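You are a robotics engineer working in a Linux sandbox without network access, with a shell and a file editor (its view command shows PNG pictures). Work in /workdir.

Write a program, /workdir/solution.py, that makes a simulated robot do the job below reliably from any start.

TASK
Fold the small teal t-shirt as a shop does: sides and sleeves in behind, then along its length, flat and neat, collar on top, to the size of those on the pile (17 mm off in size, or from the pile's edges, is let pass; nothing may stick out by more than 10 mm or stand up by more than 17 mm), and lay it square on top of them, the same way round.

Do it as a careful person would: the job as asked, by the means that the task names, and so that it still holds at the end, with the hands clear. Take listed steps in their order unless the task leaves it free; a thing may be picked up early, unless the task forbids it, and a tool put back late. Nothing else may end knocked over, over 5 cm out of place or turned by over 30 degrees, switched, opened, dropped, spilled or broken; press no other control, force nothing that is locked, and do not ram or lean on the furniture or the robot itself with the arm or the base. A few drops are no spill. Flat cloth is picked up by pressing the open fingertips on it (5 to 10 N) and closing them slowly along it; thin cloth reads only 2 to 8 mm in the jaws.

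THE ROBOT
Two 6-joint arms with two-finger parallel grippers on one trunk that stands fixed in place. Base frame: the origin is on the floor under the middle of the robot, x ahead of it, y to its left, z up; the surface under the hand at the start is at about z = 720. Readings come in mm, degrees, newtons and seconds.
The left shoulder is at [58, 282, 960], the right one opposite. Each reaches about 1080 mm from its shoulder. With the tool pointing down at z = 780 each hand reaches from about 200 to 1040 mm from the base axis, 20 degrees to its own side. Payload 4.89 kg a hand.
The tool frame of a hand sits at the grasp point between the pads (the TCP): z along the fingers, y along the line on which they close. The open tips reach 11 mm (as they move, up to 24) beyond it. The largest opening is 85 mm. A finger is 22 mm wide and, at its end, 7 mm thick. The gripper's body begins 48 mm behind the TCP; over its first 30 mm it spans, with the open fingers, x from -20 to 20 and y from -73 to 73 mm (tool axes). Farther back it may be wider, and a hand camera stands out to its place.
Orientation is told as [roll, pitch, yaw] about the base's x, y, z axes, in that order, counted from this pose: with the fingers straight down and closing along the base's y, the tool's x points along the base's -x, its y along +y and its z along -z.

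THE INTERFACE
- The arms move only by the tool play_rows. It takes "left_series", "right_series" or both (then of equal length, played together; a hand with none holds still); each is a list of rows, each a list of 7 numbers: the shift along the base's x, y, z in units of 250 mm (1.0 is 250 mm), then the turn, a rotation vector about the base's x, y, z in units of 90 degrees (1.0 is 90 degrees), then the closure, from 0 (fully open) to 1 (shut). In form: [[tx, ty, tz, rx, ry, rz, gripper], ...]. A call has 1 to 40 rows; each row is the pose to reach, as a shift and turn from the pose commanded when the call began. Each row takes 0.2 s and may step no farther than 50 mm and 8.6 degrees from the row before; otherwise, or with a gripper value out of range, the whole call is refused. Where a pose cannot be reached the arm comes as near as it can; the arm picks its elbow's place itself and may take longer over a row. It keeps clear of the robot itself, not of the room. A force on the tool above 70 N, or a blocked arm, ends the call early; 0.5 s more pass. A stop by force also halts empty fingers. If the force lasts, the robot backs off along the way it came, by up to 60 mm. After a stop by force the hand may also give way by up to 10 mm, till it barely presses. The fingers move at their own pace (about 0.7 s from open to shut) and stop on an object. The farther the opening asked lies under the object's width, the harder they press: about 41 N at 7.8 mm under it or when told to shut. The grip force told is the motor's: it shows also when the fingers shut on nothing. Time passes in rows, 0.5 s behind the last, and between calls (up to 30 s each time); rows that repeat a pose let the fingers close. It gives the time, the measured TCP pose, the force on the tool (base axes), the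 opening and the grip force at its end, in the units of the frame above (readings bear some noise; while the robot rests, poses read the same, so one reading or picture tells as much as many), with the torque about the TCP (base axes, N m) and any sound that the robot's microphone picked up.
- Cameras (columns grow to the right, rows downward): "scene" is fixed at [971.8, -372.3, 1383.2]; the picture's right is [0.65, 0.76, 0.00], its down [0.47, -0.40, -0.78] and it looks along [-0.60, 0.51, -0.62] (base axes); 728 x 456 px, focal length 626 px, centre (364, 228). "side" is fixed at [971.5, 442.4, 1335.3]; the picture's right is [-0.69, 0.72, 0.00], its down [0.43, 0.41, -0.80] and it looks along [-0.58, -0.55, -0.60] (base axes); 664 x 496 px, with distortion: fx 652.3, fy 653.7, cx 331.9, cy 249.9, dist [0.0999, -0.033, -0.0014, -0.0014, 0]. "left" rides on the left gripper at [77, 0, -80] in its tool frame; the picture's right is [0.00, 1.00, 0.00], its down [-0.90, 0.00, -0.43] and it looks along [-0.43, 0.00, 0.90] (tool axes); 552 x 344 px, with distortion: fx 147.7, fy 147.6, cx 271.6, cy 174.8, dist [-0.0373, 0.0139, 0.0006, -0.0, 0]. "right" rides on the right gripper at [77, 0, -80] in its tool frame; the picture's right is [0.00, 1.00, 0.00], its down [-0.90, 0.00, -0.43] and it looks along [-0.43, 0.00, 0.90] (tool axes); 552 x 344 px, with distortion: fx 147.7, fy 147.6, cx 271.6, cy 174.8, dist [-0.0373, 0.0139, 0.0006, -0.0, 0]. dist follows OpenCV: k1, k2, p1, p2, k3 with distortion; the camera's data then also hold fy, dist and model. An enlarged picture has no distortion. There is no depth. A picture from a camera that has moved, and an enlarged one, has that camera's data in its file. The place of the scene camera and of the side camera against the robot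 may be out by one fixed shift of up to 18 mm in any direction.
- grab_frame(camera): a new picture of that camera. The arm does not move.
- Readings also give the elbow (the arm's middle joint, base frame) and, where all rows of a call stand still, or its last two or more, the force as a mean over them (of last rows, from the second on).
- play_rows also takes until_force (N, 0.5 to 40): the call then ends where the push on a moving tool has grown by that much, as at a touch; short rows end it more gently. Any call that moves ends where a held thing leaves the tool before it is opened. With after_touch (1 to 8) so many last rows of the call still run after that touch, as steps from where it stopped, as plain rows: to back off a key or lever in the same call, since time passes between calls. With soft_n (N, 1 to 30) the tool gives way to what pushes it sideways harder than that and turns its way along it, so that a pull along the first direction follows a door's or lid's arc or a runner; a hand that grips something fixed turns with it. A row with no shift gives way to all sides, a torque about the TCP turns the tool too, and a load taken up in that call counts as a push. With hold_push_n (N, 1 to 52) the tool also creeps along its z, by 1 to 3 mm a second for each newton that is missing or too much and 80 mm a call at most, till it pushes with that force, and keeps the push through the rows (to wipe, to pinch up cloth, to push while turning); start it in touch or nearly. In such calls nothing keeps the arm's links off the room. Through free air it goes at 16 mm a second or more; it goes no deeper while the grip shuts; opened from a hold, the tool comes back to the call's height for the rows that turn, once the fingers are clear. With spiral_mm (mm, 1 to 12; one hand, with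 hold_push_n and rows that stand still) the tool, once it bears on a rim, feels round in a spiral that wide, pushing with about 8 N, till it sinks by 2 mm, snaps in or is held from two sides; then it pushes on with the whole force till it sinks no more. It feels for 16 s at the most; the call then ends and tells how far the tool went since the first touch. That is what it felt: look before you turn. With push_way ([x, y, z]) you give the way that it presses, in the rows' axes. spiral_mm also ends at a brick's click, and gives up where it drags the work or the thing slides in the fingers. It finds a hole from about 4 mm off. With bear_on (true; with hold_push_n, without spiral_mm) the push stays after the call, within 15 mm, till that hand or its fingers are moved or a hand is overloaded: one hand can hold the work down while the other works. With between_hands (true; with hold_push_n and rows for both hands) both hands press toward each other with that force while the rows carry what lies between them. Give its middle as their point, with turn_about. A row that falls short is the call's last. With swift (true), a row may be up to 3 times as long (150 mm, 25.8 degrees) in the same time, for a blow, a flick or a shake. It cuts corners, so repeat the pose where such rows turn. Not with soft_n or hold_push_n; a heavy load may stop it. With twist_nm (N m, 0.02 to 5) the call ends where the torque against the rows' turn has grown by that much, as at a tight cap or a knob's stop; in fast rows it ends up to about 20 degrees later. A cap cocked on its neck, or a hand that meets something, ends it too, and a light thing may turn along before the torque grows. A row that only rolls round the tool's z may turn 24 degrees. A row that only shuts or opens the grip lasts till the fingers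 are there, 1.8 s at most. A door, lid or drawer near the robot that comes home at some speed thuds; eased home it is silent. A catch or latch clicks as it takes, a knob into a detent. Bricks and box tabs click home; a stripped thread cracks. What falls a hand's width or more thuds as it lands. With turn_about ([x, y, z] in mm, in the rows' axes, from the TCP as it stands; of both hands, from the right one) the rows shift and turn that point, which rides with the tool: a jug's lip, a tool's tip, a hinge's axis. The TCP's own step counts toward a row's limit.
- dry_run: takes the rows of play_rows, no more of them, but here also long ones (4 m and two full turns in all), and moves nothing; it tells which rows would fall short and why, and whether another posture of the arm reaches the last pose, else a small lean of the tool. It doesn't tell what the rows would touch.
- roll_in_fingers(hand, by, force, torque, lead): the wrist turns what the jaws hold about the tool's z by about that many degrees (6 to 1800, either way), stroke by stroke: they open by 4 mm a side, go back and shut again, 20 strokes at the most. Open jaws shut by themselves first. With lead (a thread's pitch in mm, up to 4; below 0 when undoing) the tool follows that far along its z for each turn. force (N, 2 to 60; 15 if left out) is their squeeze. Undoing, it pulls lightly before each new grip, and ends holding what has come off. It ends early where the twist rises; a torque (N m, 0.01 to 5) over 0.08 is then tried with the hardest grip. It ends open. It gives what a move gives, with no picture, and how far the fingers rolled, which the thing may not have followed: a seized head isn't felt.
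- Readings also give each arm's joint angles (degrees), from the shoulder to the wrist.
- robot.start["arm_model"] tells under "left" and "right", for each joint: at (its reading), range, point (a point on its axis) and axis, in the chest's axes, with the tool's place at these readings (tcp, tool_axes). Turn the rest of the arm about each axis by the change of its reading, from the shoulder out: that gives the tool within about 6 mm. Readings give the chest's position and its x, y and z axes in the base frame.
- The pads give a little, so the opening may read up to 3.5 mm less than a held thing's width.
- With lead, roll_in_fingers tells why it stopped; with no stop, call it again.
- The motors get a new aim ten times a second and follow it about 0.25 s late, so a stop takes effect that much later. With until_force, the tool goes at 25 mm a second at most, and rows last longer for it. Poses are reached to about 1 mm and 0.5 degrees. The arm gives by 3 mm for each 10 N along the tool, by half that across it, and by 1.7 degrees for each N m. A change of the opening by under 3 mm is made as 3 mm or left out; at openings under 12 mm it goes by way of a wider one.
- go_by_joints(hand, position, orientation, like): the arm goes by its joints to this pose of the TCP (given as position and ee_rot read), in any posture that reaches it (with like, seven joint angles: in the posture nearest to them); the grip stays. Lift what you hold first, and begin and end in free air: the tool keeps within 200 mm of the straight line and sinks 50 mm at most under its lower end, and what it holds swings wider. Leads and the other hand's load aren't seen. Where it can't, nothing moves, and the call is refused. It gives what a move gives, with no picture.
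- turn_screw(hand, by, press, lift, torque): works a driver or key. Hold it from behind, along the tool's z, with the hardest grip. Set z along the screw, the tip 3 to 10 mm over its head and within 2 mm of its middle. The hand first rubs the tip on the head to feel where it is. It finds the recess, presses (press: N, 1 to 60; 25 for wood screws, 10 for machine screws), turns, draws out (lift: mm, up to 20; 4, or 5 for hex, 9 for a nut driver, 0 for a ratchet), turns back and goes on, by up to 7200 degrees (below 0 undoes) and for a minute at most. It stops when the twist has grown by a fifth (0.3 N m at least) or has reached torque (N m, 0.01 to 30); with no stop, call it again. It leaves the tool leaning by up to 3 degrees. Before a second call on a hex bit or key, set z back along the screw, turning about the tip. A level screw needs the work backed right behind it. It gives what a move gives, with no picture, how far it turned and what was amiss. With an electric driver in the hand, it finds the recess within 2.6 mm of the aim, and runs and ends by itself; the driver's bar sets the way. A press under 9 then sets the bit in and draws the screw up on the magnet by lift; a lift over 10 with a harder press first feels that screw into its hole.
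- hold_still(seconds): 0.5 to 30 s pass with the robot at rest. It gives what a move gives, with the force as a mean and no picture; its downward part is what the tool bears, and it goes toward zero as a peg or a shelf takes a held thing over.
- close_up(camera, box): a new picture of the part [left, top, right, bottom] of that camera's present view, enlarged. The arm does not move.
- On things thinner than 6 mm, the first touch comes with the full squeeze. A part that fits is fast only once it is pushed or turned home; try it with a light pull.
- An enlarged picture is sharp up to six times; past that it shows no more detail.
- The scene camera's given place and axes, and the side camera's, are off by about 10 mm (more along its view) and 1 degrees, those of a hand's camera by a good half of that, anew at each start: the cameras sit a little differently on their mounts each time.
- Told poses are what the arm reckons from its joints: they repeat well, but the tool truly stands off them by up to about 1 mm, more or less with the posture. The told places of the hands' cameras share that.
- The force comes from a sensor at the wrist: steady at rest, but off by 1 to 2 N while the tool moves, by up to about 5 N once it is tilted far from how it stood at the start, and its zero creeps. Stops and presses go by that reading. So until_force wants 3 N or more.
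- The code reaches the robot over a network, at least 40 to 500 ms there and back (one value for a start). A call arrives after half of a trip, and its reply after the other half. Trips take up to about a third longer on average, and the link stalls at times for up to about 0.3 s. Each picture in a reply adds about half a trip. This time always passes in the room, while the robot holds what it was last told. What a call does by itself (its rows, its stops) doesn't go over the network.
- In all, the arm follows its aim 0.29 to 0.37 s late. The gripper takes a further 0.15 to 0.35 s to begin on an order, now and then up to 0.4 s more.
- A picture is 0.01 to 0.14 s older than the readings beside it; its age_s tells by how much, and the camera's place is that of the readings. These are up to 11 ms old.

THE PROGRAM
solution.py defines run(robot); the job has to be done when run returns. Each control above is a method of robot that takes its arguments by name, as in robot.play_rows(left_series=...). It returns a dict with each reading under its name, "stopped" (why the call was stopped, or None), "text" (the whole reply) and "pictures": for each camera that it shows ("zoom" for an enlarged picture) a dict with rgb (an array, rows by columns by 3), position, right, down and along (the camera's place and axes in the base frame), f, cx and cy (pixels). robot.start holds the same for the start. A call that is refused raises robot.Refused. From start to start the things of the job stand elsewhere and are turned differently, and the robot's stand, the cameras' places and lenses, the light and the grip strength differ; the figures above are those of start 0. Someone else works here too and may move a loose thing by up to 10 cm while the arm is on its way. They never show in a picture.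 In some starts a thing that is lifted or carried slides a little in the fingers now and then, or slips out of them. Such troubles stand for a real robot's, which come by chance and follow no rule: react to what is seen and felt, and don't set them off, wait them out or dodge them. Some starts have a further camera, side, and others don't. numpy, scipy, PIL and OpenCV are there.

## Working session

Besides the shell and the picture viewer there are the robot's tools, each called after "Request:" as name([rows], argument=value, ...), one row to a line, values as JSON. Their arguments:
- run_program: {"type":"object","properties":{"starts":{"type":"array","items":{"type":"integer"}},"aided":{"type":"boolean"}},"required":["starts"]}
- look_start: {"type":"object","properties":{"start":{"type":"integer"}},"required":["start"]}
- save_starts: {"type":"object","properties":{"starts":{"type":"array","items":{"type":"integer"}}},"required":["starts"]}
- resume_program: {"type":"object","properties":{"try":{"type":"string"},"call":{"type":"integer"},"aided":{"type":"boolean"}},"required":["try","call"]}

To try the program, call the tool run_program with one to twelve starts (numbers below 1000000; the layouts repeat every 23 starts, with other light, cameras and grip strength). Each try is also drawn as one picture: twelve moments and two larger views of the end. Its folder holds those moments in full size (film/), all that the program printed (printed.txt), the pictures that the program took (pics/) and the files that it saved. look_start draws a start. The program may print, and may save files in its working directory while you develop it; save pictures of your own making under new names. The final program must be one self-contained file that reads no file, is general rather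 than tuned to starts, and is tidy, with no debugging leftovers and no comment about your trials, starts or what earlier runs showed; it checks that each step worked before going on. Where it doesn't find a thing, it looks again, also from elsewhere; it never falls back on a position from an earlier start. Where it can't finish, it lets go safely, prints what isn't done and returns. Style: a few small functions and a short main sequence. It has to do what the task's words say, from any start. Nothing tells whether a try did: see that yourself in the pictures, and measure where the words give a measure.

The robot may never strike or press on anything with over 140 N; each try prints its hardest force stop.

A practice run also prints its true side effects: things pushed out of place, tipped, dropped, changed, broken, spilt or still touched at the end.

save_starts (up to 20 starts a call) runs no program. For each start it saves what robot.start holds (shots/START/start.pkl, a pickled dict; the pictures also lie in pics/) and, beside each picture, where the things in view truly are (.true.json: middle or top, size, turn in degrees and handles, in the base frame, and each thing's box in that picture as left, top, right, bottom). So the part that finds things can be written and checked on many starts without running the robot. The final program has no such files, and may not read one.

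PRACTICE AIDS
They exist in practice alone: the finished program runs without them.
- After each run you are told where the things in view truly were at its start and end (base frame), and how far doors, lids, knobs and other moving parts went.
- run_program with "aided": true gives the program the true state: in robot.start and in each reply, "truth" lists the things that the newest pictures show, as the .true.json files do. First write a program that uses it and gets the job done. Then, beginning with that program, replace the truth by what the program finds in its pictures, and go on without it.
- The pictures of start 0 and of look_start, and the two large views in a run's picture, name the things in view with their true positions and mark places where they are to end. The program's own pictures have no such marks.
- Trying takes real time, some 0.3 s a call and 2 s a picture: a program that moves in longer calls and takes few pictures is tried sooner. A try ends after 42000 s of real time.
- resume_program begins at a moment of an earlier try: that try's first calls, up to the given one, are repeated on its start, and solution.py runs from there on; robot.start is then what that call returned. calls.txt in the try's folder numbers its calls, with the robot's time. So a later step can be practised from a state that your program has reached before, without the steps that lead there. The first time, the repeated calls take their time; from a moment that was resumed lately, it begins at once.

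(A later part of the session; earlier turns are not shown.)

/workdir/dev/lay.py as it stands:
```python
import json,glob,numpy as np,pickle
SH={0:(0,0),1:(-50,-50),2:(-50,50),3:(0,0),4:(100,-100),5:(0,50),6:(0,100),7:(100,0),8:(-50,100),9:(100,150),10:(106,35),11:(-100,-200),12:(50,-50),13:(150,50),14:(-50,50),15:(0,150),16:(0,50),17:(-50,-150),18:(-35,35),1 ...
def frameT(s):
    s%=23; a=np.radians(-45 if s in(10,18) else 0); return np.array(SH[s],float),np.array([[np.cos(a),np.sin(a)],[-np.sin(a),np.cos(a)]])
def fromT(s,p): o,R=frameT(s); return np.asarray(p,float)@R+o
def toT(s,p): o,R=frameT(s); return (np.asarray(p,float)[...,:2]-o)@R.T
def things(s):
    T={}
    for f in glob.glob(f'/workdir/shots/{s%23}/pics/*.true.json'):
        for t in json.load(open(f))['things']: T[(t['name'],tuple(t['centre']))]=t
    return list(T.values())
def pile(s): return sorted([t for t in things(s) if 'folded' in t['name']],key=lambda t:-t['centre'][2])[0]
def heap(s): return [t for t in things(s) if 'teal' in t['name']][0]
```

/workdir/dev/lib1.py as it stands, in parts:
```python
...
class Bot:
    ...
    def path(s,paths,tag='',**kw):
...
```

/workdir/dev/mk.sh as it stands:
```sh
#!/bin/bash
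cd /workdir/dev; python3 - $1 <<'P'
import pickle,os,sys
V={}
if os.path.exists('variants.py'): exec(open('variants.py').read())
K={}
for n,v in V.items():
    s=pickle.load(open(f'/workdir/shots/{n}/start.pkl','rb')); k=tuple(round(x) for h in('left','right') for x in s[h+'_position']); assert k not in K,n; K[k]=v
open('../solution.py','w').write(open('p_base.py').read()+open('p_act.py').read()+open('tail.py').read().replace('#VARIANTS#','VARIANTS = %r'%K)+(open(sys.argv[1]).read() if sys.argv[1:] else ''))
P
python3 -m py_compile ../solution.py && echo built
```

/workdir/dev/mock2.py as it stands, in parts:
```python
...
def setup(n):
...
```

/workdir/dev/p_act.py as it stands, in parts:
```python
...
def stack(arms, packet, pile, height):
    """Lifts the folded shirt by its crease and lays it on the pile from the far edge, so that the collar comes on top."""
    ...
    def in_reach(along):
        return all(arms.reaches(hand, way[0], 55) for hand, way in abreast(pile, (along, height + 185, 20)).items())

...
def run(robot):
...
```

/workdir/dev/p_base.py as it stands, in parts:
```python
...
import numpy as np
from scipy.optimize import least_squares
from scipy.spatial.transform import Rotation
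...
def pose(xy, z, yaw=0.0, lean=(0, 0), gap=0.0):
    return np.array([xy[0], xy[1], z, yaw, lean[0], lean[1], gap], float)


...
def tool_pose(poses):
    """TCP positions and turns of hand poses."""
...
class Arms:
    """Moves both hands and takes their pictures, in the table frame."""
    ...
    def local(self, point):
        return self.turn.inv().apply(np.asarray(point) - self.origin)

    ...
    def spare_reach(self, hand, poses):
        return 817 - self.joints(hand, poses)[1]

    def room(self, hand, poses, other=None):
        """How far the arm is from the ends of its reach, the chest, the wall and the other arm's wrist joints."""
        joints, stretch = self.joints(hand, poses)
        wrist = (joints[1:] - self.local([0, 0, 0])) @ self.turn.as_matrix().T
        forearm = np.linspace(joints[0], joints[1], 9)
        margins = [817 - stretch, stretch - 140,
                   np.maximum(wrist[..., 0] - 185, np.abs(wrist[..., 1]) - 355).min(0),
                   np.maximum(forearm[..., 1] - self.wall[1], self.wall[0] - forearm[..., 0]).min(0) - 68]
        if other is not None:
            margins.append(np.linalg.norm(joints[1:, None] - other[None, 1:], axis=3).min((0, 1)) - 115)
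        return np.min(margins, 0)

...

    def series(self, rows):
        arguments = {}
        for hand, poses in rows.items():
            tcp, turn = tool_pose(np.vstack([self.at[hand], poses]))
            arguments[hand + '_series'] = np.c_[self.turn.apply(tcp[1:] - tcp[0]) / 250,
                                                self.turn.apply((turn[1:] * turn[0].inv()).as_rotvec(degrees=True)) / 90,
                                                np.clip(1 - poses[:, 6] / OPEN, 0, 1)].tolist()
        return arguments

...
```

```bash
cd /workdir/dev; python3 - <<'E'
s=open('p_base.py').read()
a=s.index('    def room('); b=s.index('    def series(')
s=s[:a]+'''    def room(self, hand, poses):
        """How far the arm is from its own shoulder, the chest and the wall."""
        joints, stretch = self.joints(hand, poses)
        wrist = (joints[1:] - self.local([0, 0, 0])) @ self.turn.as_matrix().T
        forearm = np.linspace(joints[0], joints[1], 9)
        return np.min([stretch - 150, np.linalg.norm((joints[3] - self.base[hand])[:, :2], axis=1) - 170,
                       np.maximum(wrist[..., 0] - 195, np.abs(wrist[..., 1]) - 360).min(0),
                       np.maximum(forearm[..., 1] - self.wall[1], self.wall[0] - forearm[..., 0]).min(0) - 78], 0)

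    def roomy(self, targets):
        """The targets, with the tools' lean changed, for all alike, as little as gives the arms room."""
        changes = np.array([pose((0, 0), 0, 0, (x, y)) for x in range(-48, 49, 3) for y in range(-48, 49, 3)])
        lack = sum(np.minimum(0, self.room(hand, target + changes)) ** 2 for hand, target in targets.items())
        best = changes[np.argmin((changes ** 2).sum(1) + 20 * lack)]
        return {hand: target + best for hand, target in targets.items()}

    def leaned(self, hand, poses, along=None, margin=10):
        """The poses, leaning away from the arm (only along `along`, if given) as far as reach demands."""
        poses = np.array(poses, float, ndmin=2)
        out = poses[:, :2] - self.base[hand][:2]
        if along is not None:
            out = np.outer(out @ along, along)
        out /= np.linalg.norm(out, axis=1, keepdims=True) + 1e-9
        for _ in range(150):
            short = (self.spare_reach(hand, poses) < margin) & ((poses[:, 4:6] * out).sum(1) < 55)
            if not short.any():
                break
            poses[short, 4:6] += 0.5 * out[short]
        return poses

    def reaches(self, hand, target, lean=35):
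        return np.linalg.norm(self.leaned(hand, target)[0, 4:6]) <= lean

    def plan(self, ways, step):
        """Rows through each hand's waypoints, within the limits of a step."""
        rows = {hand: [self.at[hand]] for hand in ways}
        stops = [self.at] + [self.roomy(dict(zip(ways, targets))) for targets in zip(*ways.values())]
        for start, end, limit in zip(stops, stops[1:], np.broadcast_to(step, len(stops) - 1)):
            fine = {hand: self.leaned(hand, np.linspace(start[hand], end[hand], 201)) for hand in ways}
            cost = np.full(200, 1e-9)
            for poses in fine.values():
                tcp, turn = tool_pose(poses)
                cost = np.max([cost, np.linalg.norm(np.diff(tcp, axis=0), axis=1) / limit,
                               np.degrees((turn[1:] * turn[:-1].inv()).magnitude()) / 7.6], axis=0)
            total = np.r_[0, np.cumsum(cost)]
            marks = np.linspace(0, total[-1], int(np.ceil(total[-1])) + 1)[1:]
            for hand, poses in fine.items():
                rows[hand] += list(np.stack([np.interp(marks, total, column) for column in poses.T], 1))
        return {hand: np.array(poses[1:]) for hand, poses in rows.items()}

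'''+s[b:]
open('p_base.py','w').write(s)
s=open('p_act.py').read()
s=s.replace("way[0], 55)","way[0], 54)")
open('p_act.py','w').write(s)
E
./mk.sh && time python3 mock2.py 0 && python3 mock2.py $(seq 1 22) 2>&1 | cut -c1-170 | head -120
```

```text
built
== 0 t 182 calls 119 origin [430. 108.] packet [218. 186.] 
== 1 t 179 calls 126 origin [430. 134.] packet [218. 186.] 
   102 fold_length>let_go {'chest left': (11, 1)}
   103 find_pile_again>view_from {'chest left': (14, 0)}
== 2 t 180 calls 125 origin [430.  95.] packet [218. 186.] 
   117 stack>stack {'wall right 1': (3, 14)}
== 3 t 181 calls 120 origin [430.  94.] packet [218. 186.] 
== 4 t 182 calls 119 origin [430. 134.] packet [220. 186.] 
   41 turn_by_hem>view_from {'arms53': (14, 10), 'arms54': (12, 11)}
== 5 t 184 calls 119 origin [430. 134.] packet [218. 186.] 
== 6 t 183 calls 121 origin [430. 134.] packet [218. 186.] 
   110 stack>stack {'wall right 1': (18, 13)}
   113 stack>stack {'wall right 1': (18, 0)}
== 7 t 184 calls 119 origin [430. 134.] packet [219. 186.] 
== 8 t 183 calls 121 origin [430. 123.] packet [218. 186.] 
   110 stack>stack {'wall right 1': (17, 13)}
   113 stack>stack {'wall right 1': (14, 11)}
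   116 stack>stack>let_go {'wall right 1': (18, 2)}
== 9 t 189 calls 120 origin [430. 125.] packet [218. 186.] 
   110 stack>stack {'wall right 1': (10, 13)}
== 10 t 216 calls 139 origin [430. 116.] packet [218. 186.] 
   108 fold_sides>fold_side>let_go {'arms75': (14, 3)}
   109 look>view_from {'arms75': (-3, 1), 'arms33': (8, 2)}
   111 fold_length>pinch {'short left': (-82, 10)}
   114 fold_length>pinch {'short left': (-103, 6)}
   115 fold_length>pinch {'short left': (-103, 0)}
   116 turn_over {'short left': (-81, 0), 'chest right': (10, 19)}
   117 fold_length>let_go {'chest right': (1, 3)}
   118 find_pile_again>view_from {'chest right': (1, 0)}
== 11 t 176 calls 129 origin [430. 134.] packet [218. 186.] 
   108 turn_over {'chest right': (2, 17)}
   109 fold_length>let_go {'chest right': (-3, 3), 'chest left': (16, 3)}
   110 find_pile_again>view_from {'chest left': (16, 0), 'chest right': (-3, 0)}
== 12 t 184 calls 121 origin [430. 122.] packet [218. 186.] 
   41 turn_by_hem>view_from {'arms53': (18, 11)}
== 13 t 186 calls 121 origin [430. 134.] packet [220. 186.] 
   113 stack>stack {'wall right 2': (-30, 16), 'wall right 3': (-33, 17)}
   116 stack>stack>let_go {'wall right 5': (-11, 3)}
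   117 <module>>stack {'wall right 5': (5, 0), 'wall right 3': (-15, 3), 'wall right 2': (-35, 4)}
== 14 t 181 calls 125 origin [430. 113.] packet [218. 186.] 
   117 stack>stack {'wall right 2': (14, 11)}
== 15 t 185 calls 120 origin [430. 134.] packet [218. 186.] 
   15 open_up>take_heap>pinch {'arms43': (7, 17)}
   110 stack>stack {'wall right 1': (15, 12)}
   113 stack>stack {'wall right 1': (9, 2)}
   115 stack>stack>let_go {'wall right 1': (17, 0)}
== 16 t 182 calls 121 origin [430. 134.] packet [218. 186.] 
== 17 t 179 calls 126 origin [430. 134.] packet [218. 186.] 
   45 turn_by_hem>view_from {'arms35': (16, 10), 'arms45': (15, 11)}
   103 fold_length>let_go {'chest right': (13, 3), 'chest left': (17, 3)}
   104 find_pile_again>view_from {'chest left': (17, 0), 'chest right': (13, 0)}
== 18 t 183 calls 132 origin [430. 134.] packet [218. 186.] 
   18 hang_and_lay {'chest right': (-2, 11)}
   19 hang_and_lay {'chest right': (-2, 0)}
   25 hang_and_lay {'chest right': (4, 0)}
   33 hang_and_lay {'chest right': (0, 15)}
   34 hang_and_lay {'chest right': (-1, 1)}
   40 hang_and_lay {'chest right': (19, 0)}
   49 turn_by_hem>view_from {'chest left': (17, 12), 'arms30': (7, 12)}
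   51 turn_by_hem>pinch {'chest left': (14, 1), 'arms30': (7, 0)}
   53 turn_by_hem>pinch {'chest left': (14, 0)}
   54 turn_by_hem>pinch {'chest left': (14, 0)}
   55 turn_by_hem {'chest left': (16, 0), 'arms70': (-4, 4)}
   56 hang_and_lay {'chest right': (-5, 3)}
   57 hang_and_lay {'chest right': (0, 4)}
   63 hang_and_lay {'chest right': (3, 0)}
   81 fold_sides>fold_side {'arms30': (-71, 5)}
   82 fold_sides>fold_side>let_go {'arms30': (-89, 1)}
   83 fold_sides>look>view_from {'arms30': (-65, 0)}
   106 fold_length>pinch {'short left': (-3, 5)}
   107 fold_length>pinch {'short left': (-4, 0)}
   108 turn_over {'chest right': (-3, 16)}
   109 fold_length>let_go {'chest right': (-1, 0)}
   110 find_pile_again>view_from {'chest right': (4, 0)}
== 19 t 181 calls 120 origin [430. 100.] packet [218. 186.] 
   41 turn_by_hem>view_from {'arms35': (13, 10), 'arms45': (11, 11)}
== 20 t 185 calls 121 origin [430. 134.] packet [218. 186.] 
== 21 t 178 calls 126 origin [430. 134.] packet [218. 186.] 
   102 fold_length>let_go {'chest left': (11, 1)}
   103 find_pile_again>view_from {'chest left': (14, 0)}
== 22 t 182 calls 120 origin [430.  98.] packet [218. 186.] 
   41 turn_by_hem>view_from {'arms53': (16, 10), 'arms54': (15, 11)}
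   112 stack>stack {'wall right 2': (20, 11)}
   115 stack>stack>let_go {'arms43': (11, 3)}
real	0m4.098s
user	0m4.093s
sys	0m0.142s
```

```bash
cd /workdir/dev; python3 - <<'E'
s=open('p_base.py').read()
a=s.index('    def room('); b=s.index('    def leaned(')
s=s[:a]+'''    def room(self, hand, poses):
        """How far the arm is from its own shoulder, the chest and the wall."""
        joints, stretch = self.joints(hand, poses)
        wrist = (joints[1:] - self.local([0, 0, 0])) @ self.turn.as_matrix().T
        arm = np.vstack([np.linspace(joints[0], joints[1], 9), joints[2:]])
        return np.min([stretch - 150, np.linalg.norm((joints[3] - self.base[hand])[:, :2], axis=1) - 170,
                       np.maximum(wrist[..., 0] - 210, np.abs(wrist[..., 1]) - 360).min(0),
                       np.maximum(arm[..., 1] - self.wall[1], self.wall[0] - arm[..., 0]).min(0) - 82], 0)

    def roomy(self, paths):
        """The paths, with the tools' lean changed, for all alike, as little as gives the arms room."""
        changes = np.zeros((33 * 33, 7))
        changes[:, 4:6] = np.mgrid[-48:49:3, -48:49:3].reshape(2, -1).T
        best = [changes[0] * 0]
        for index in range(40, 201, 40):
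            if all(self.room(hand, path[index])[0] > 0 for hand, path in paths.items()):
                best.append(best[0])
                continue
            lack = sum(np.minimum(0, self.room(hand, path[index] + changes)) ** 2 for hand, path in paths.items())
            best.append(changes[np.argmin((changes ** 2 + (changes - best[-1]) ** 2 / 2).sum(1) + 20 * lack)])
        change = interp1d(range(0, 201, 40), best, axis=0)(range(201))
        return {hand: self.leaned(hand, path + change) for hand, path in paths.items()}

'''+s[b:]
s=s.replace('''        stops = [self.at] + [self.roomy(dict(zip(ways, targets))) for targets in zip(*ways.values())]
        for start, end, limit in zip(stops, stops[1:], np.broadcast_to(step, len(stops) - 1)):
            fine = {hand: self.leaned(hand, np.linspace(start[hand], end[hand], 201)) for hand in ways}
''','''        for leg, limit in enumerate(np.broadcast_to(step, len(next(iter(ways.values()))))):
            fine = self.roomy({hand: np.linspace(rows[hand][-1], way[leg], 201) for hand, way in ways.items()})
''')
s=s.replace("from scipy.optimize","from scipy.interpolate import interp1d\nfrom scipy.optimize")
open('p_base.py','w').write(s)
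E
./mk.sh && time python3 mock2.py 0 && python3 mock2.py $(seq 1 22) 2>&1 | cut -c1-170 | head -120
```

```text
built
== 0 t 183 calls 119 origin [430. 108.] packet [218. 186.] 
== 1 t 179 calls 126 origin [430. 134.] packet [218. 186.] 
   102 fold_length>let_go {'chest left': (14, 3)}
   103 find_pile_again>view_from {'chest left': (14, 0)}
== 2 t 181 calls 125 origin [430.  95.] packet [218. 186.] 
   117 stack>stack {'wall right 1': (17, 15)}
== 3 t 181 calls 120 origin [430.  94.] packet [218. 186.] 
== 4 t 184 calls 119 origin [430. 134.] packet [220. 186.] 
   41 turn_by_hem>view_from {'arms53': (14, 10), 'arms54': (12, 11)}
== 5 t 186 calls 119 origin [430. 134.] packet [218. 186.] 
== 6 t 186 calls 121 origin [430. 134.] packet [218. 186.] 
== 7 t 188 calls 119 origin [430. 134.] packet [219. 186.] 
== 8 t 184 calls 121 origin [430. 123.] packet [218. 186.] 
   110 stack>stack {'wall right 1': (18, 12)}
== 9 t 198 calls 120 origin [430. 125.] packet [218. 186.] 
   110 stack>stack {'wall right 1': (13, 13)}
   112 stack>stack {'wall right 1': (18, 0)}
== 10 t 241 calls 139 origin [430. 116.] packet [218. 186.] 
   108 fold_sides>fold_side>let_go {'arms75': (14, 3)}
   109 look>view_from {'arms75': (-3, 1), 'arms33': (8, 2)}
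   111 fold_length>pinch {'short left': (-82, 10)}
   114 fold_length>pinch {'short left': (-103, 9)}
   115 fold_length>pinch {'short left': (-103, 0)}
   116 turn_over {'short left': (-81, 0), 'chest right': (16, 20)}
   117 fold_length>let_go {'chest right': (15, 3)}
   118 find_pile_again>view_from {'chest right': (15, 0)}
== 11 t 176 calls 129 origin [430. 134.] packet [218. 186.] 
   108 turn_over {'chest right': (13, 17)}
   109 fold_length>let_go {'chest right': (13, 0)}
== 12 t 185 calls 121 origin [430. 122.] packet [218. 186.] 
   41 turn_by_hem>view_from {'arms53': (18, 11)}
== 13 t 191 calls 121 origin [430. 134.] packet [220. 186.] 
   113 stack>stack {'wall right 2': (-9, 17)}
   117 <module>>stack {'wall right 2': (14, 5)}
== 14 t 182 calls 125 origin [430. 113.] packet [218. 186.] 
== 15 t 189 calls 120 origin [430. 134.] packet [218. 186.] 
   15 open_up>take_heap>pinch {'arms43': (7, 17)}
   110 stack>stack {'wall right 1': (16, 11)}
   113 stack>stack {'wall right 1': (13, 3)}
== 16 t 184 calls 121 origin [430. 134.] packet [218. 186.] 
== 17 t 179 calls 126 origin [430. 134.] packet [218. 186.] 
   45 turn_by_hem>view_from {'arms35': (16, 10), 'arms45': (15, 11)}
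   103 fold_length>let_go {'chest right': (16, 2)}
== 18 t 198 calls 132 origin [430. 134.] packet [218. 186.] 
   18 hang_and_lay {'chest right': (17, 11)}
   19 hang_and_lay {'chest right': (16, 1)}
   25 hang_and_lay {'chest right': (13, 0)}
   33 hang_and_lay {'chest right': (11, 15)}
   49 turn_by_hem>view_from {'chest left': (17, 12), 'arms30': (7, 12)}
   51 turn_by_hem>pinch {'chest left': (14, 1), 'arms30': (7, 0)}
   53 turn_by_hem>pinch {'chest left': (14, 0)}
   54 turn_by_hem>pinch {'chest left': (14, 0)}
   55 turn_by_hem {'chest left': (16, 0), 'arms70': (-4, 4)}
   56 hang_and_lay {'chest right': (12, 5)}
   57 hang_and_lay {'chest right': (12, 0)}
   63 hang_and_lay {'chest right': (14, 0)}
   81 fold_sides>fold_side {'arms30': (-71, 5)}
   82 fold_sides>fold_side>let_go {'arms30': (-83, 1)}
   83 fold_sides>look>view_from {'arms30': (-53, 0)}
   106 fold_length>pinch {'short left': (-3, 7)}
   107 fold_length>pinch {'short left': (-4, 0)}
   108 turn_over {'chest right': (11, 22)}
   109 fold_length>let_go {'chest right': (14, 2)}
   110 find_pile_again>view_from {'chest right': (18, 0)}
== 19 t 181 calls 120 origin [430. 100.] packet [218. 186.] 
   41 turn_by_hem>view_from {'arms35': (13, 10), 'arms45': (11, 11)}
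== 20 t 188 calls 121 origin [430. 134.] packet [218. 186.] 
== 21 t 178 calls 126 origin [430. 134.] packet [218. 186.] 
   102 fold_length>let_go {'chest left': (14, 3)}
   103 find_pile_again>view_from {'chest left': (14, 0)}
== 22 t 183 calls 120 origin [430.  98.] packet [218. 186.] 
   41 turn_by_hem>view_from {'arms53': (16, 10), 'arms54': (15, 11)}
   115 stack>stack>let_go {'arms43': (11, 3)}
real	0m2.600s
user	0m2.708s
sys	0m0.076s
```

```bash
cd /workdir/dev; cat > t6.py <<'E'
import sys,numpy as np,mock2
S,m,st,loc=mock2.setup(int(sys.argv[1]))
pl=S.Arms.plan
import inspect
def plan(s,ways,step):
    r=pl(s,ways,step)
    if sys.argv[2] in [f.function for f in inspect.stack()[1:6]]:
        for i in range(len(next(iter(r.values())))): print(i,*[(np.round(v[i][:6]).astype(int).tolist(),round(s.room(h,v[i])[0])) for h,v in r.items()])
        print()
    return r
S.Arms.plan=plan; S.run(m)
E
python3 t6.py 13 stack | tail -52 | sed 's/,//g'
```

```text
14 ([314 -284 292 -59 30 -1] 326) ([380 -395 292 121 15 15] 7)
15 ([314 -284 277 -59 30 0] 323) ([380 -395 277 121 15 15] 7)
16 ([314 -284 262 -59 29 0] 321) ([380 -395 262 121 15 15] 7)
17 ([314 -284 247 -59 28 1] 320) ([380 -395 247 121 15 15] 7)

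0 ([299 -293 244 -59 27 2] 304) ([365 -404 244 121 15 15] 1)
1 ([283 -302 241 -59 27 1] 301) ([350 -413 241 121 16 13] 3)
2 ([268 -311 238 -59 26 -1] 298) ([335 -422 238 121 17 10] 4)
3 ([253 -321 235 -59 25 -2] 295) ([319 -431 235 121 18 8] 5)
4 ([237 -330 232 -59 24 -3] 292) ([304 -441 232 121 19 5] 6)
5 ([227 -336 216 -59 26 -3] 284) ([294 -447 216 121 21 6] 1)
6 ([217 -342 200 -59 27 -6] 289) ([283 -453 200 121 22 3] 5)
7 ([207 -348 184 -59 29 -5] 281) ([273 -459 184 121 24 3] -1)
8 ([196 -355 168 -59 31 -8] 286) ([263 -465 168 121 26 1] 3)
9 ([186 -361 152 -59 33 -10] 291) ([252 -471 152 121 27 -2] 7)
10 ([175 -367 136 -59 35 -10] 285) ([242 -478 136 121 30 -2] 3)
11 ([165 -374 119 -59 37 -12] 286) ([231 -484 119 121 32 -4] 4)
12 ([154 -380 102 -59 39 -14] 286) ([220 -491 102 121 34 -5] 5)
13 ([144 -386 86 -59 41 -14] 280) ([210 -497 86 121 36 -6] 1)
14 ([126 -397 84 -59 41 -17] 268) ([193 -507 84 121 36 -9] 4)
15 ([117 -402 83 -59 43 -15] 253) ([183 -513 83 121 38 -7] -9)
16 ([116 -403 83 -59 47 -10] 240) ([182 -514 83 121 42 -1] -30)
17 ([115 -404 82 -59 51 -4] 219) ([181 -514 82 121 45 5] -37)
18 ([113 -404 82 -59 54 2] 196) ([180 -515 82 121 49 10] -22)
19 ([112 -405 82 -59 58 7] 174) ([179 -516 82 121 53 16] -10)
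20 ([111 -406 82 -59 62 13] 153) ([177 -516 82 121 57 21] -1)

0 ([111 -406 82 -59 65 13] 154) ([177 -516 82 121 60 21] 1)
1 ([89 -419 88 -59 62 10] 150) ([155 -530 88 121 57 18] 6)
2 ([85 -421 120 -59 62 10] 148) ([152 -532 120 121 57 18] 4)
3 ([82 -423 152 -59 62 10] 146) ([148 -534 152 121 57 18] 2)

0 ([92 -379 161 -55 62 10] 183) ([154 -521 161 114 57 18] 16)
1 ([102 -334 170 -52 62 11] 192) ([160 -508 170 107 57 18] 13)
2 ([112 -290 179 -48 62 11] 202) ([167 -496 179 99 58 18] 3)
3 ([121 -252 186 -45 58 9] 213) ([172 -485 186 93 54 16] -10)
4 ([128 -218 193 -43 54 7] 228) ([176 -475 193 88 50 13] -27)
5 ([136 -183 200 -40 49 4] 244) ([181 -465 200 82 45 10] -28)
6 ([144 -149 207 -37 44 2] 262) ([186 -455 207 76 40 7] -10)
7 ([152 -114 214 -34 39 0] 280) ([191 -445 214 71 36 5] 5)
8 ([160 -76 221 -31 35 1] 298) ([196 -434 221 65 32 6] 10)
9 ([169 -39 228 -29 31 2] 317) ([201 -423 228 58 29 6] 15)
10 ([177 -2 236 -26 27 3] 337) ([206 -413 236 52 25 7] 20)
11 ([186 36 244 -23 24 4] 358) ([211 -402 244 46 22 7] 24)
12 ([195 77 252 -19 20 3] 379) ([217 -390 252 40 19 6] 34)
13 ([204 117 260 -16 17 3] 400) ([222 -378 260 33 16 5] 39)
14 ([213 158 268 -13 14 2] 415) ([228 -367 268 26 12 4] 48)
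15 ([223 198 276 -10 10 2] 431) ([233 -355 276 20 9 3] 51)
16 ([232 239 284 -6 7 1] 448) ([239 -343 284 13 6 2] 61)
17 ([241 279 292 -3 3 1] 467) ([244 -332 292 7 3 1] 62)
18 ([250 320 300 0 0 0] 487) ([250 -320 300 0 0 0] 72)
```

```bash
cd /workdir/dev; python3 - <<'E'
s=open('p_base.py').read()
s=s.replace('''            lack = sum(np.minimum(0, self.room(hand, path[index] + changes)) ** 2 for hand, path in paths.items())
            best.append(changes[np.argmin((changes ** 2 + (changes - best[-1]) ** 2 / 2).sum(1) + 20 * lack)])
''','''            cost = (changes ** 2 + (changes - best[-1]) ** 2 / 2).sum(1)
            for hand, path in paths.items():
                options = path[index] + changes
                cost += 20 * np.minimum(0, self.room(hand, options)) ** 2 + 1e4 * (np.linalg.norm(options[:, 4:6], axis=1) > 46)
            best.append(changes[np.argmin(cost)])
''')
open('p_base.py','w').write(s)
E
./mk.sh; python3 t6.py 13 stack | tail -42 | head -24| sed 's/,//g'; python3 mock2.py 2 8 9 13 15 16 22 | cut -c1-150
```

```text
built

0 ([299 -293 244 -59 27 2] 304) ([365 -404 244 121 15 15] 1)
1 ([283 -302 241 -59 27 1] 301) ([350 -413 241 121 16 13] 3)
2 ([268 -311 238 -59 26 -1] 298) ([335 -422 238 121 17 10] 4)
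3 ([253 -321 235 -59 25 -2] 295) ([319 -431 235 121 18 8] 5)
4 ([237 -330 232 -59 24 -3] 292) ([304 -441 232 121 19 5] 6)
5 ([227 -336 216 -59 26 -3] 284) ([294 -447 216 121 21 6] 1)
6 ([217 -342 200 -59 27 -6] 289) ([283 -453 200 121 22 3] 5)
7 ([207 -348 184 -59 29 -5] 281) ([273 -459 184 121 24 3] -1)
8 ([196 -355 168 -59 31 -8] 286) ([263 -465 168 121 26 1] 3)
9 ([186 -361 152 -59 33 -10] 291) ([252 -471 152 121 27 -2] 7)
10 ([175 -367 136 -59 35 -10] 285) ([242 -478 136 121 30 -2] 3)
11 ([165 -374 119 -59 37 -12] 286) ([231 -484 119 121 32 -4] 4)
12 ([154 -380 102 -59 39 -14] 286) ([220 -491 102 121 34 -5] 5)
13 ([144 -386 86 -59 41 -14] 280) ([210 -497 86 121 36 -6] 1)
14 ([127 -396 84 -59 41 -17] 269) ([194 -507 84 121 36 -9] 3)
15 ([111 -406 82 -59 41 -20] 255) ([177 -516 82 121 36 -12] 5)

0 ([111 -406 82 -59 41 -20] 255) ([177 -516 82 121 36 -12] 5)
1 ([98 -414 85 -59 39 -20] 250) ([165 -524 85 121 33 -12] 0)
2 ([89 -419 88 -59 38 -23] 244) ([155 -530 88 121 33 -15] 5)
3 ([85 -421 120 -59 38 -23] 241) ([152 -532 120 121 33 -15] 4)
4 ([82 -423 152 -59 38 -23] 238) ([148 -534 152 121 33 -15] 2)

== 2 t 181 calls 125 origin [430.  95.] packet [218. 186.] 
== 8 t 184 calls 121 origin [430. 123.] packet [218. 186.] 
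   110 stack>stack {'wall right 1': (18, 12)}
== 9 t 198 calls 120 origin [430. 125.] packet [218. 186.] 
   110 stack>stack {'wall right 1': (13, 13)}
   112 stack>stack {'wall right 1': (18, 0)}
== 13 t 190 calls 121 origin [430. 134.] packet [220. 186.] 
   113 stack>stack {'arms53': (17, 15)}
   116 stack>stack>let_go {'arms53': (14, 3)}
== 15 t 189 calls 120 origin [430. 134.] packet [218. 186.] 
   15 open_up>take_heap>pinch {'arms43': (7, 17)}
   110 stack>stack {'wall right 1': (16, 11)}
   113 stack>stack {'wall right 1': (13, 3)}
== 16 t 184 calls 121 origin [430. 134.] packet [218. 186.] 
== 22 t 183 calls 120 origin [430.  98.] packet [218. 186.] 
   41 turn_by_hem>view_from {'arms53': (16, 10), 'arms54': (15, 11)}
   115 stack>stack>let_go {'arms43': (11, 3)}
```

```bash
cd /workdir/dev; cat > variants.py <<'E'
V={8:dict(crease=dict(depth=36,gap=48)),12:dict(crease=dict(depth=22,gap=34)),14:dict(one_hand=1),16:dict(station=115),20:dict(station=50),
   21:dict(one_hand=1,crease=dict(depth=36,gap=48)),22:dict(crease=dict(force=5))}
E
./mk.sh; python3 mock2.py 14 21 19 | cut -c1-150; grep -a 'stack' /tmp/log.txt | cut -c1-150 | head -12
```

```text
built
== 14 t 182 calls 124 origin [430. 113.] packet [218. 186.] 
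   119 stack>stack>let_go {'chest right': (16, 4)}
== 21 t 177 calls 125 origin [430. 134.] packet [218. 186.] 
   102 fold_length>let_go {'chest left': (14, 3)}
   103 find_pile_again>view_from {'chest left': (14, 0)}
== 19 t 181 calls 120 origin [430. 100.] packet [218. 186.] 
   41 turn_by_hem>view_from {'arms35': (13, 10), 'arms45': (11, 11)}
102 [2s t=162.3] stack>stack>pinch l[250 320 300 0 0 0] F[0 0 5] w85.0 r[237 0 109 90 -9 0] F[0 0 5] w40.0  
103 close_up right stack>stack>pinch>seen_closely
104 [2s t=163.8] stack>stack>pinch r[236 1 -1 90 -9 0] F[0 0 5] w40.0  
105 [2s t=164.9] stack>stack>pinch r[236 1 16 90 -9 0] F[0 0 5] w3  
106 [2s t=167.6] stack>stack r[165 1 322 90 0 0] F[0 0 5] w3  
107 close_up scene stack>stack>_zoom
108 close_up side stack>stack>_zoom
109 [2s t=171.9] stack>stack r[467 -420 247 87 20 -1] F[0 0 5] w3  
110 close_up scene stack>stack>_zoom
111 close_up side stack>stack>_zoom
112 [2s t=175.6] stack>stack r[232 -408 82 87 45 -2] F[0 0 5] w3  
113 close_up scene stack>stack>_zoom
```

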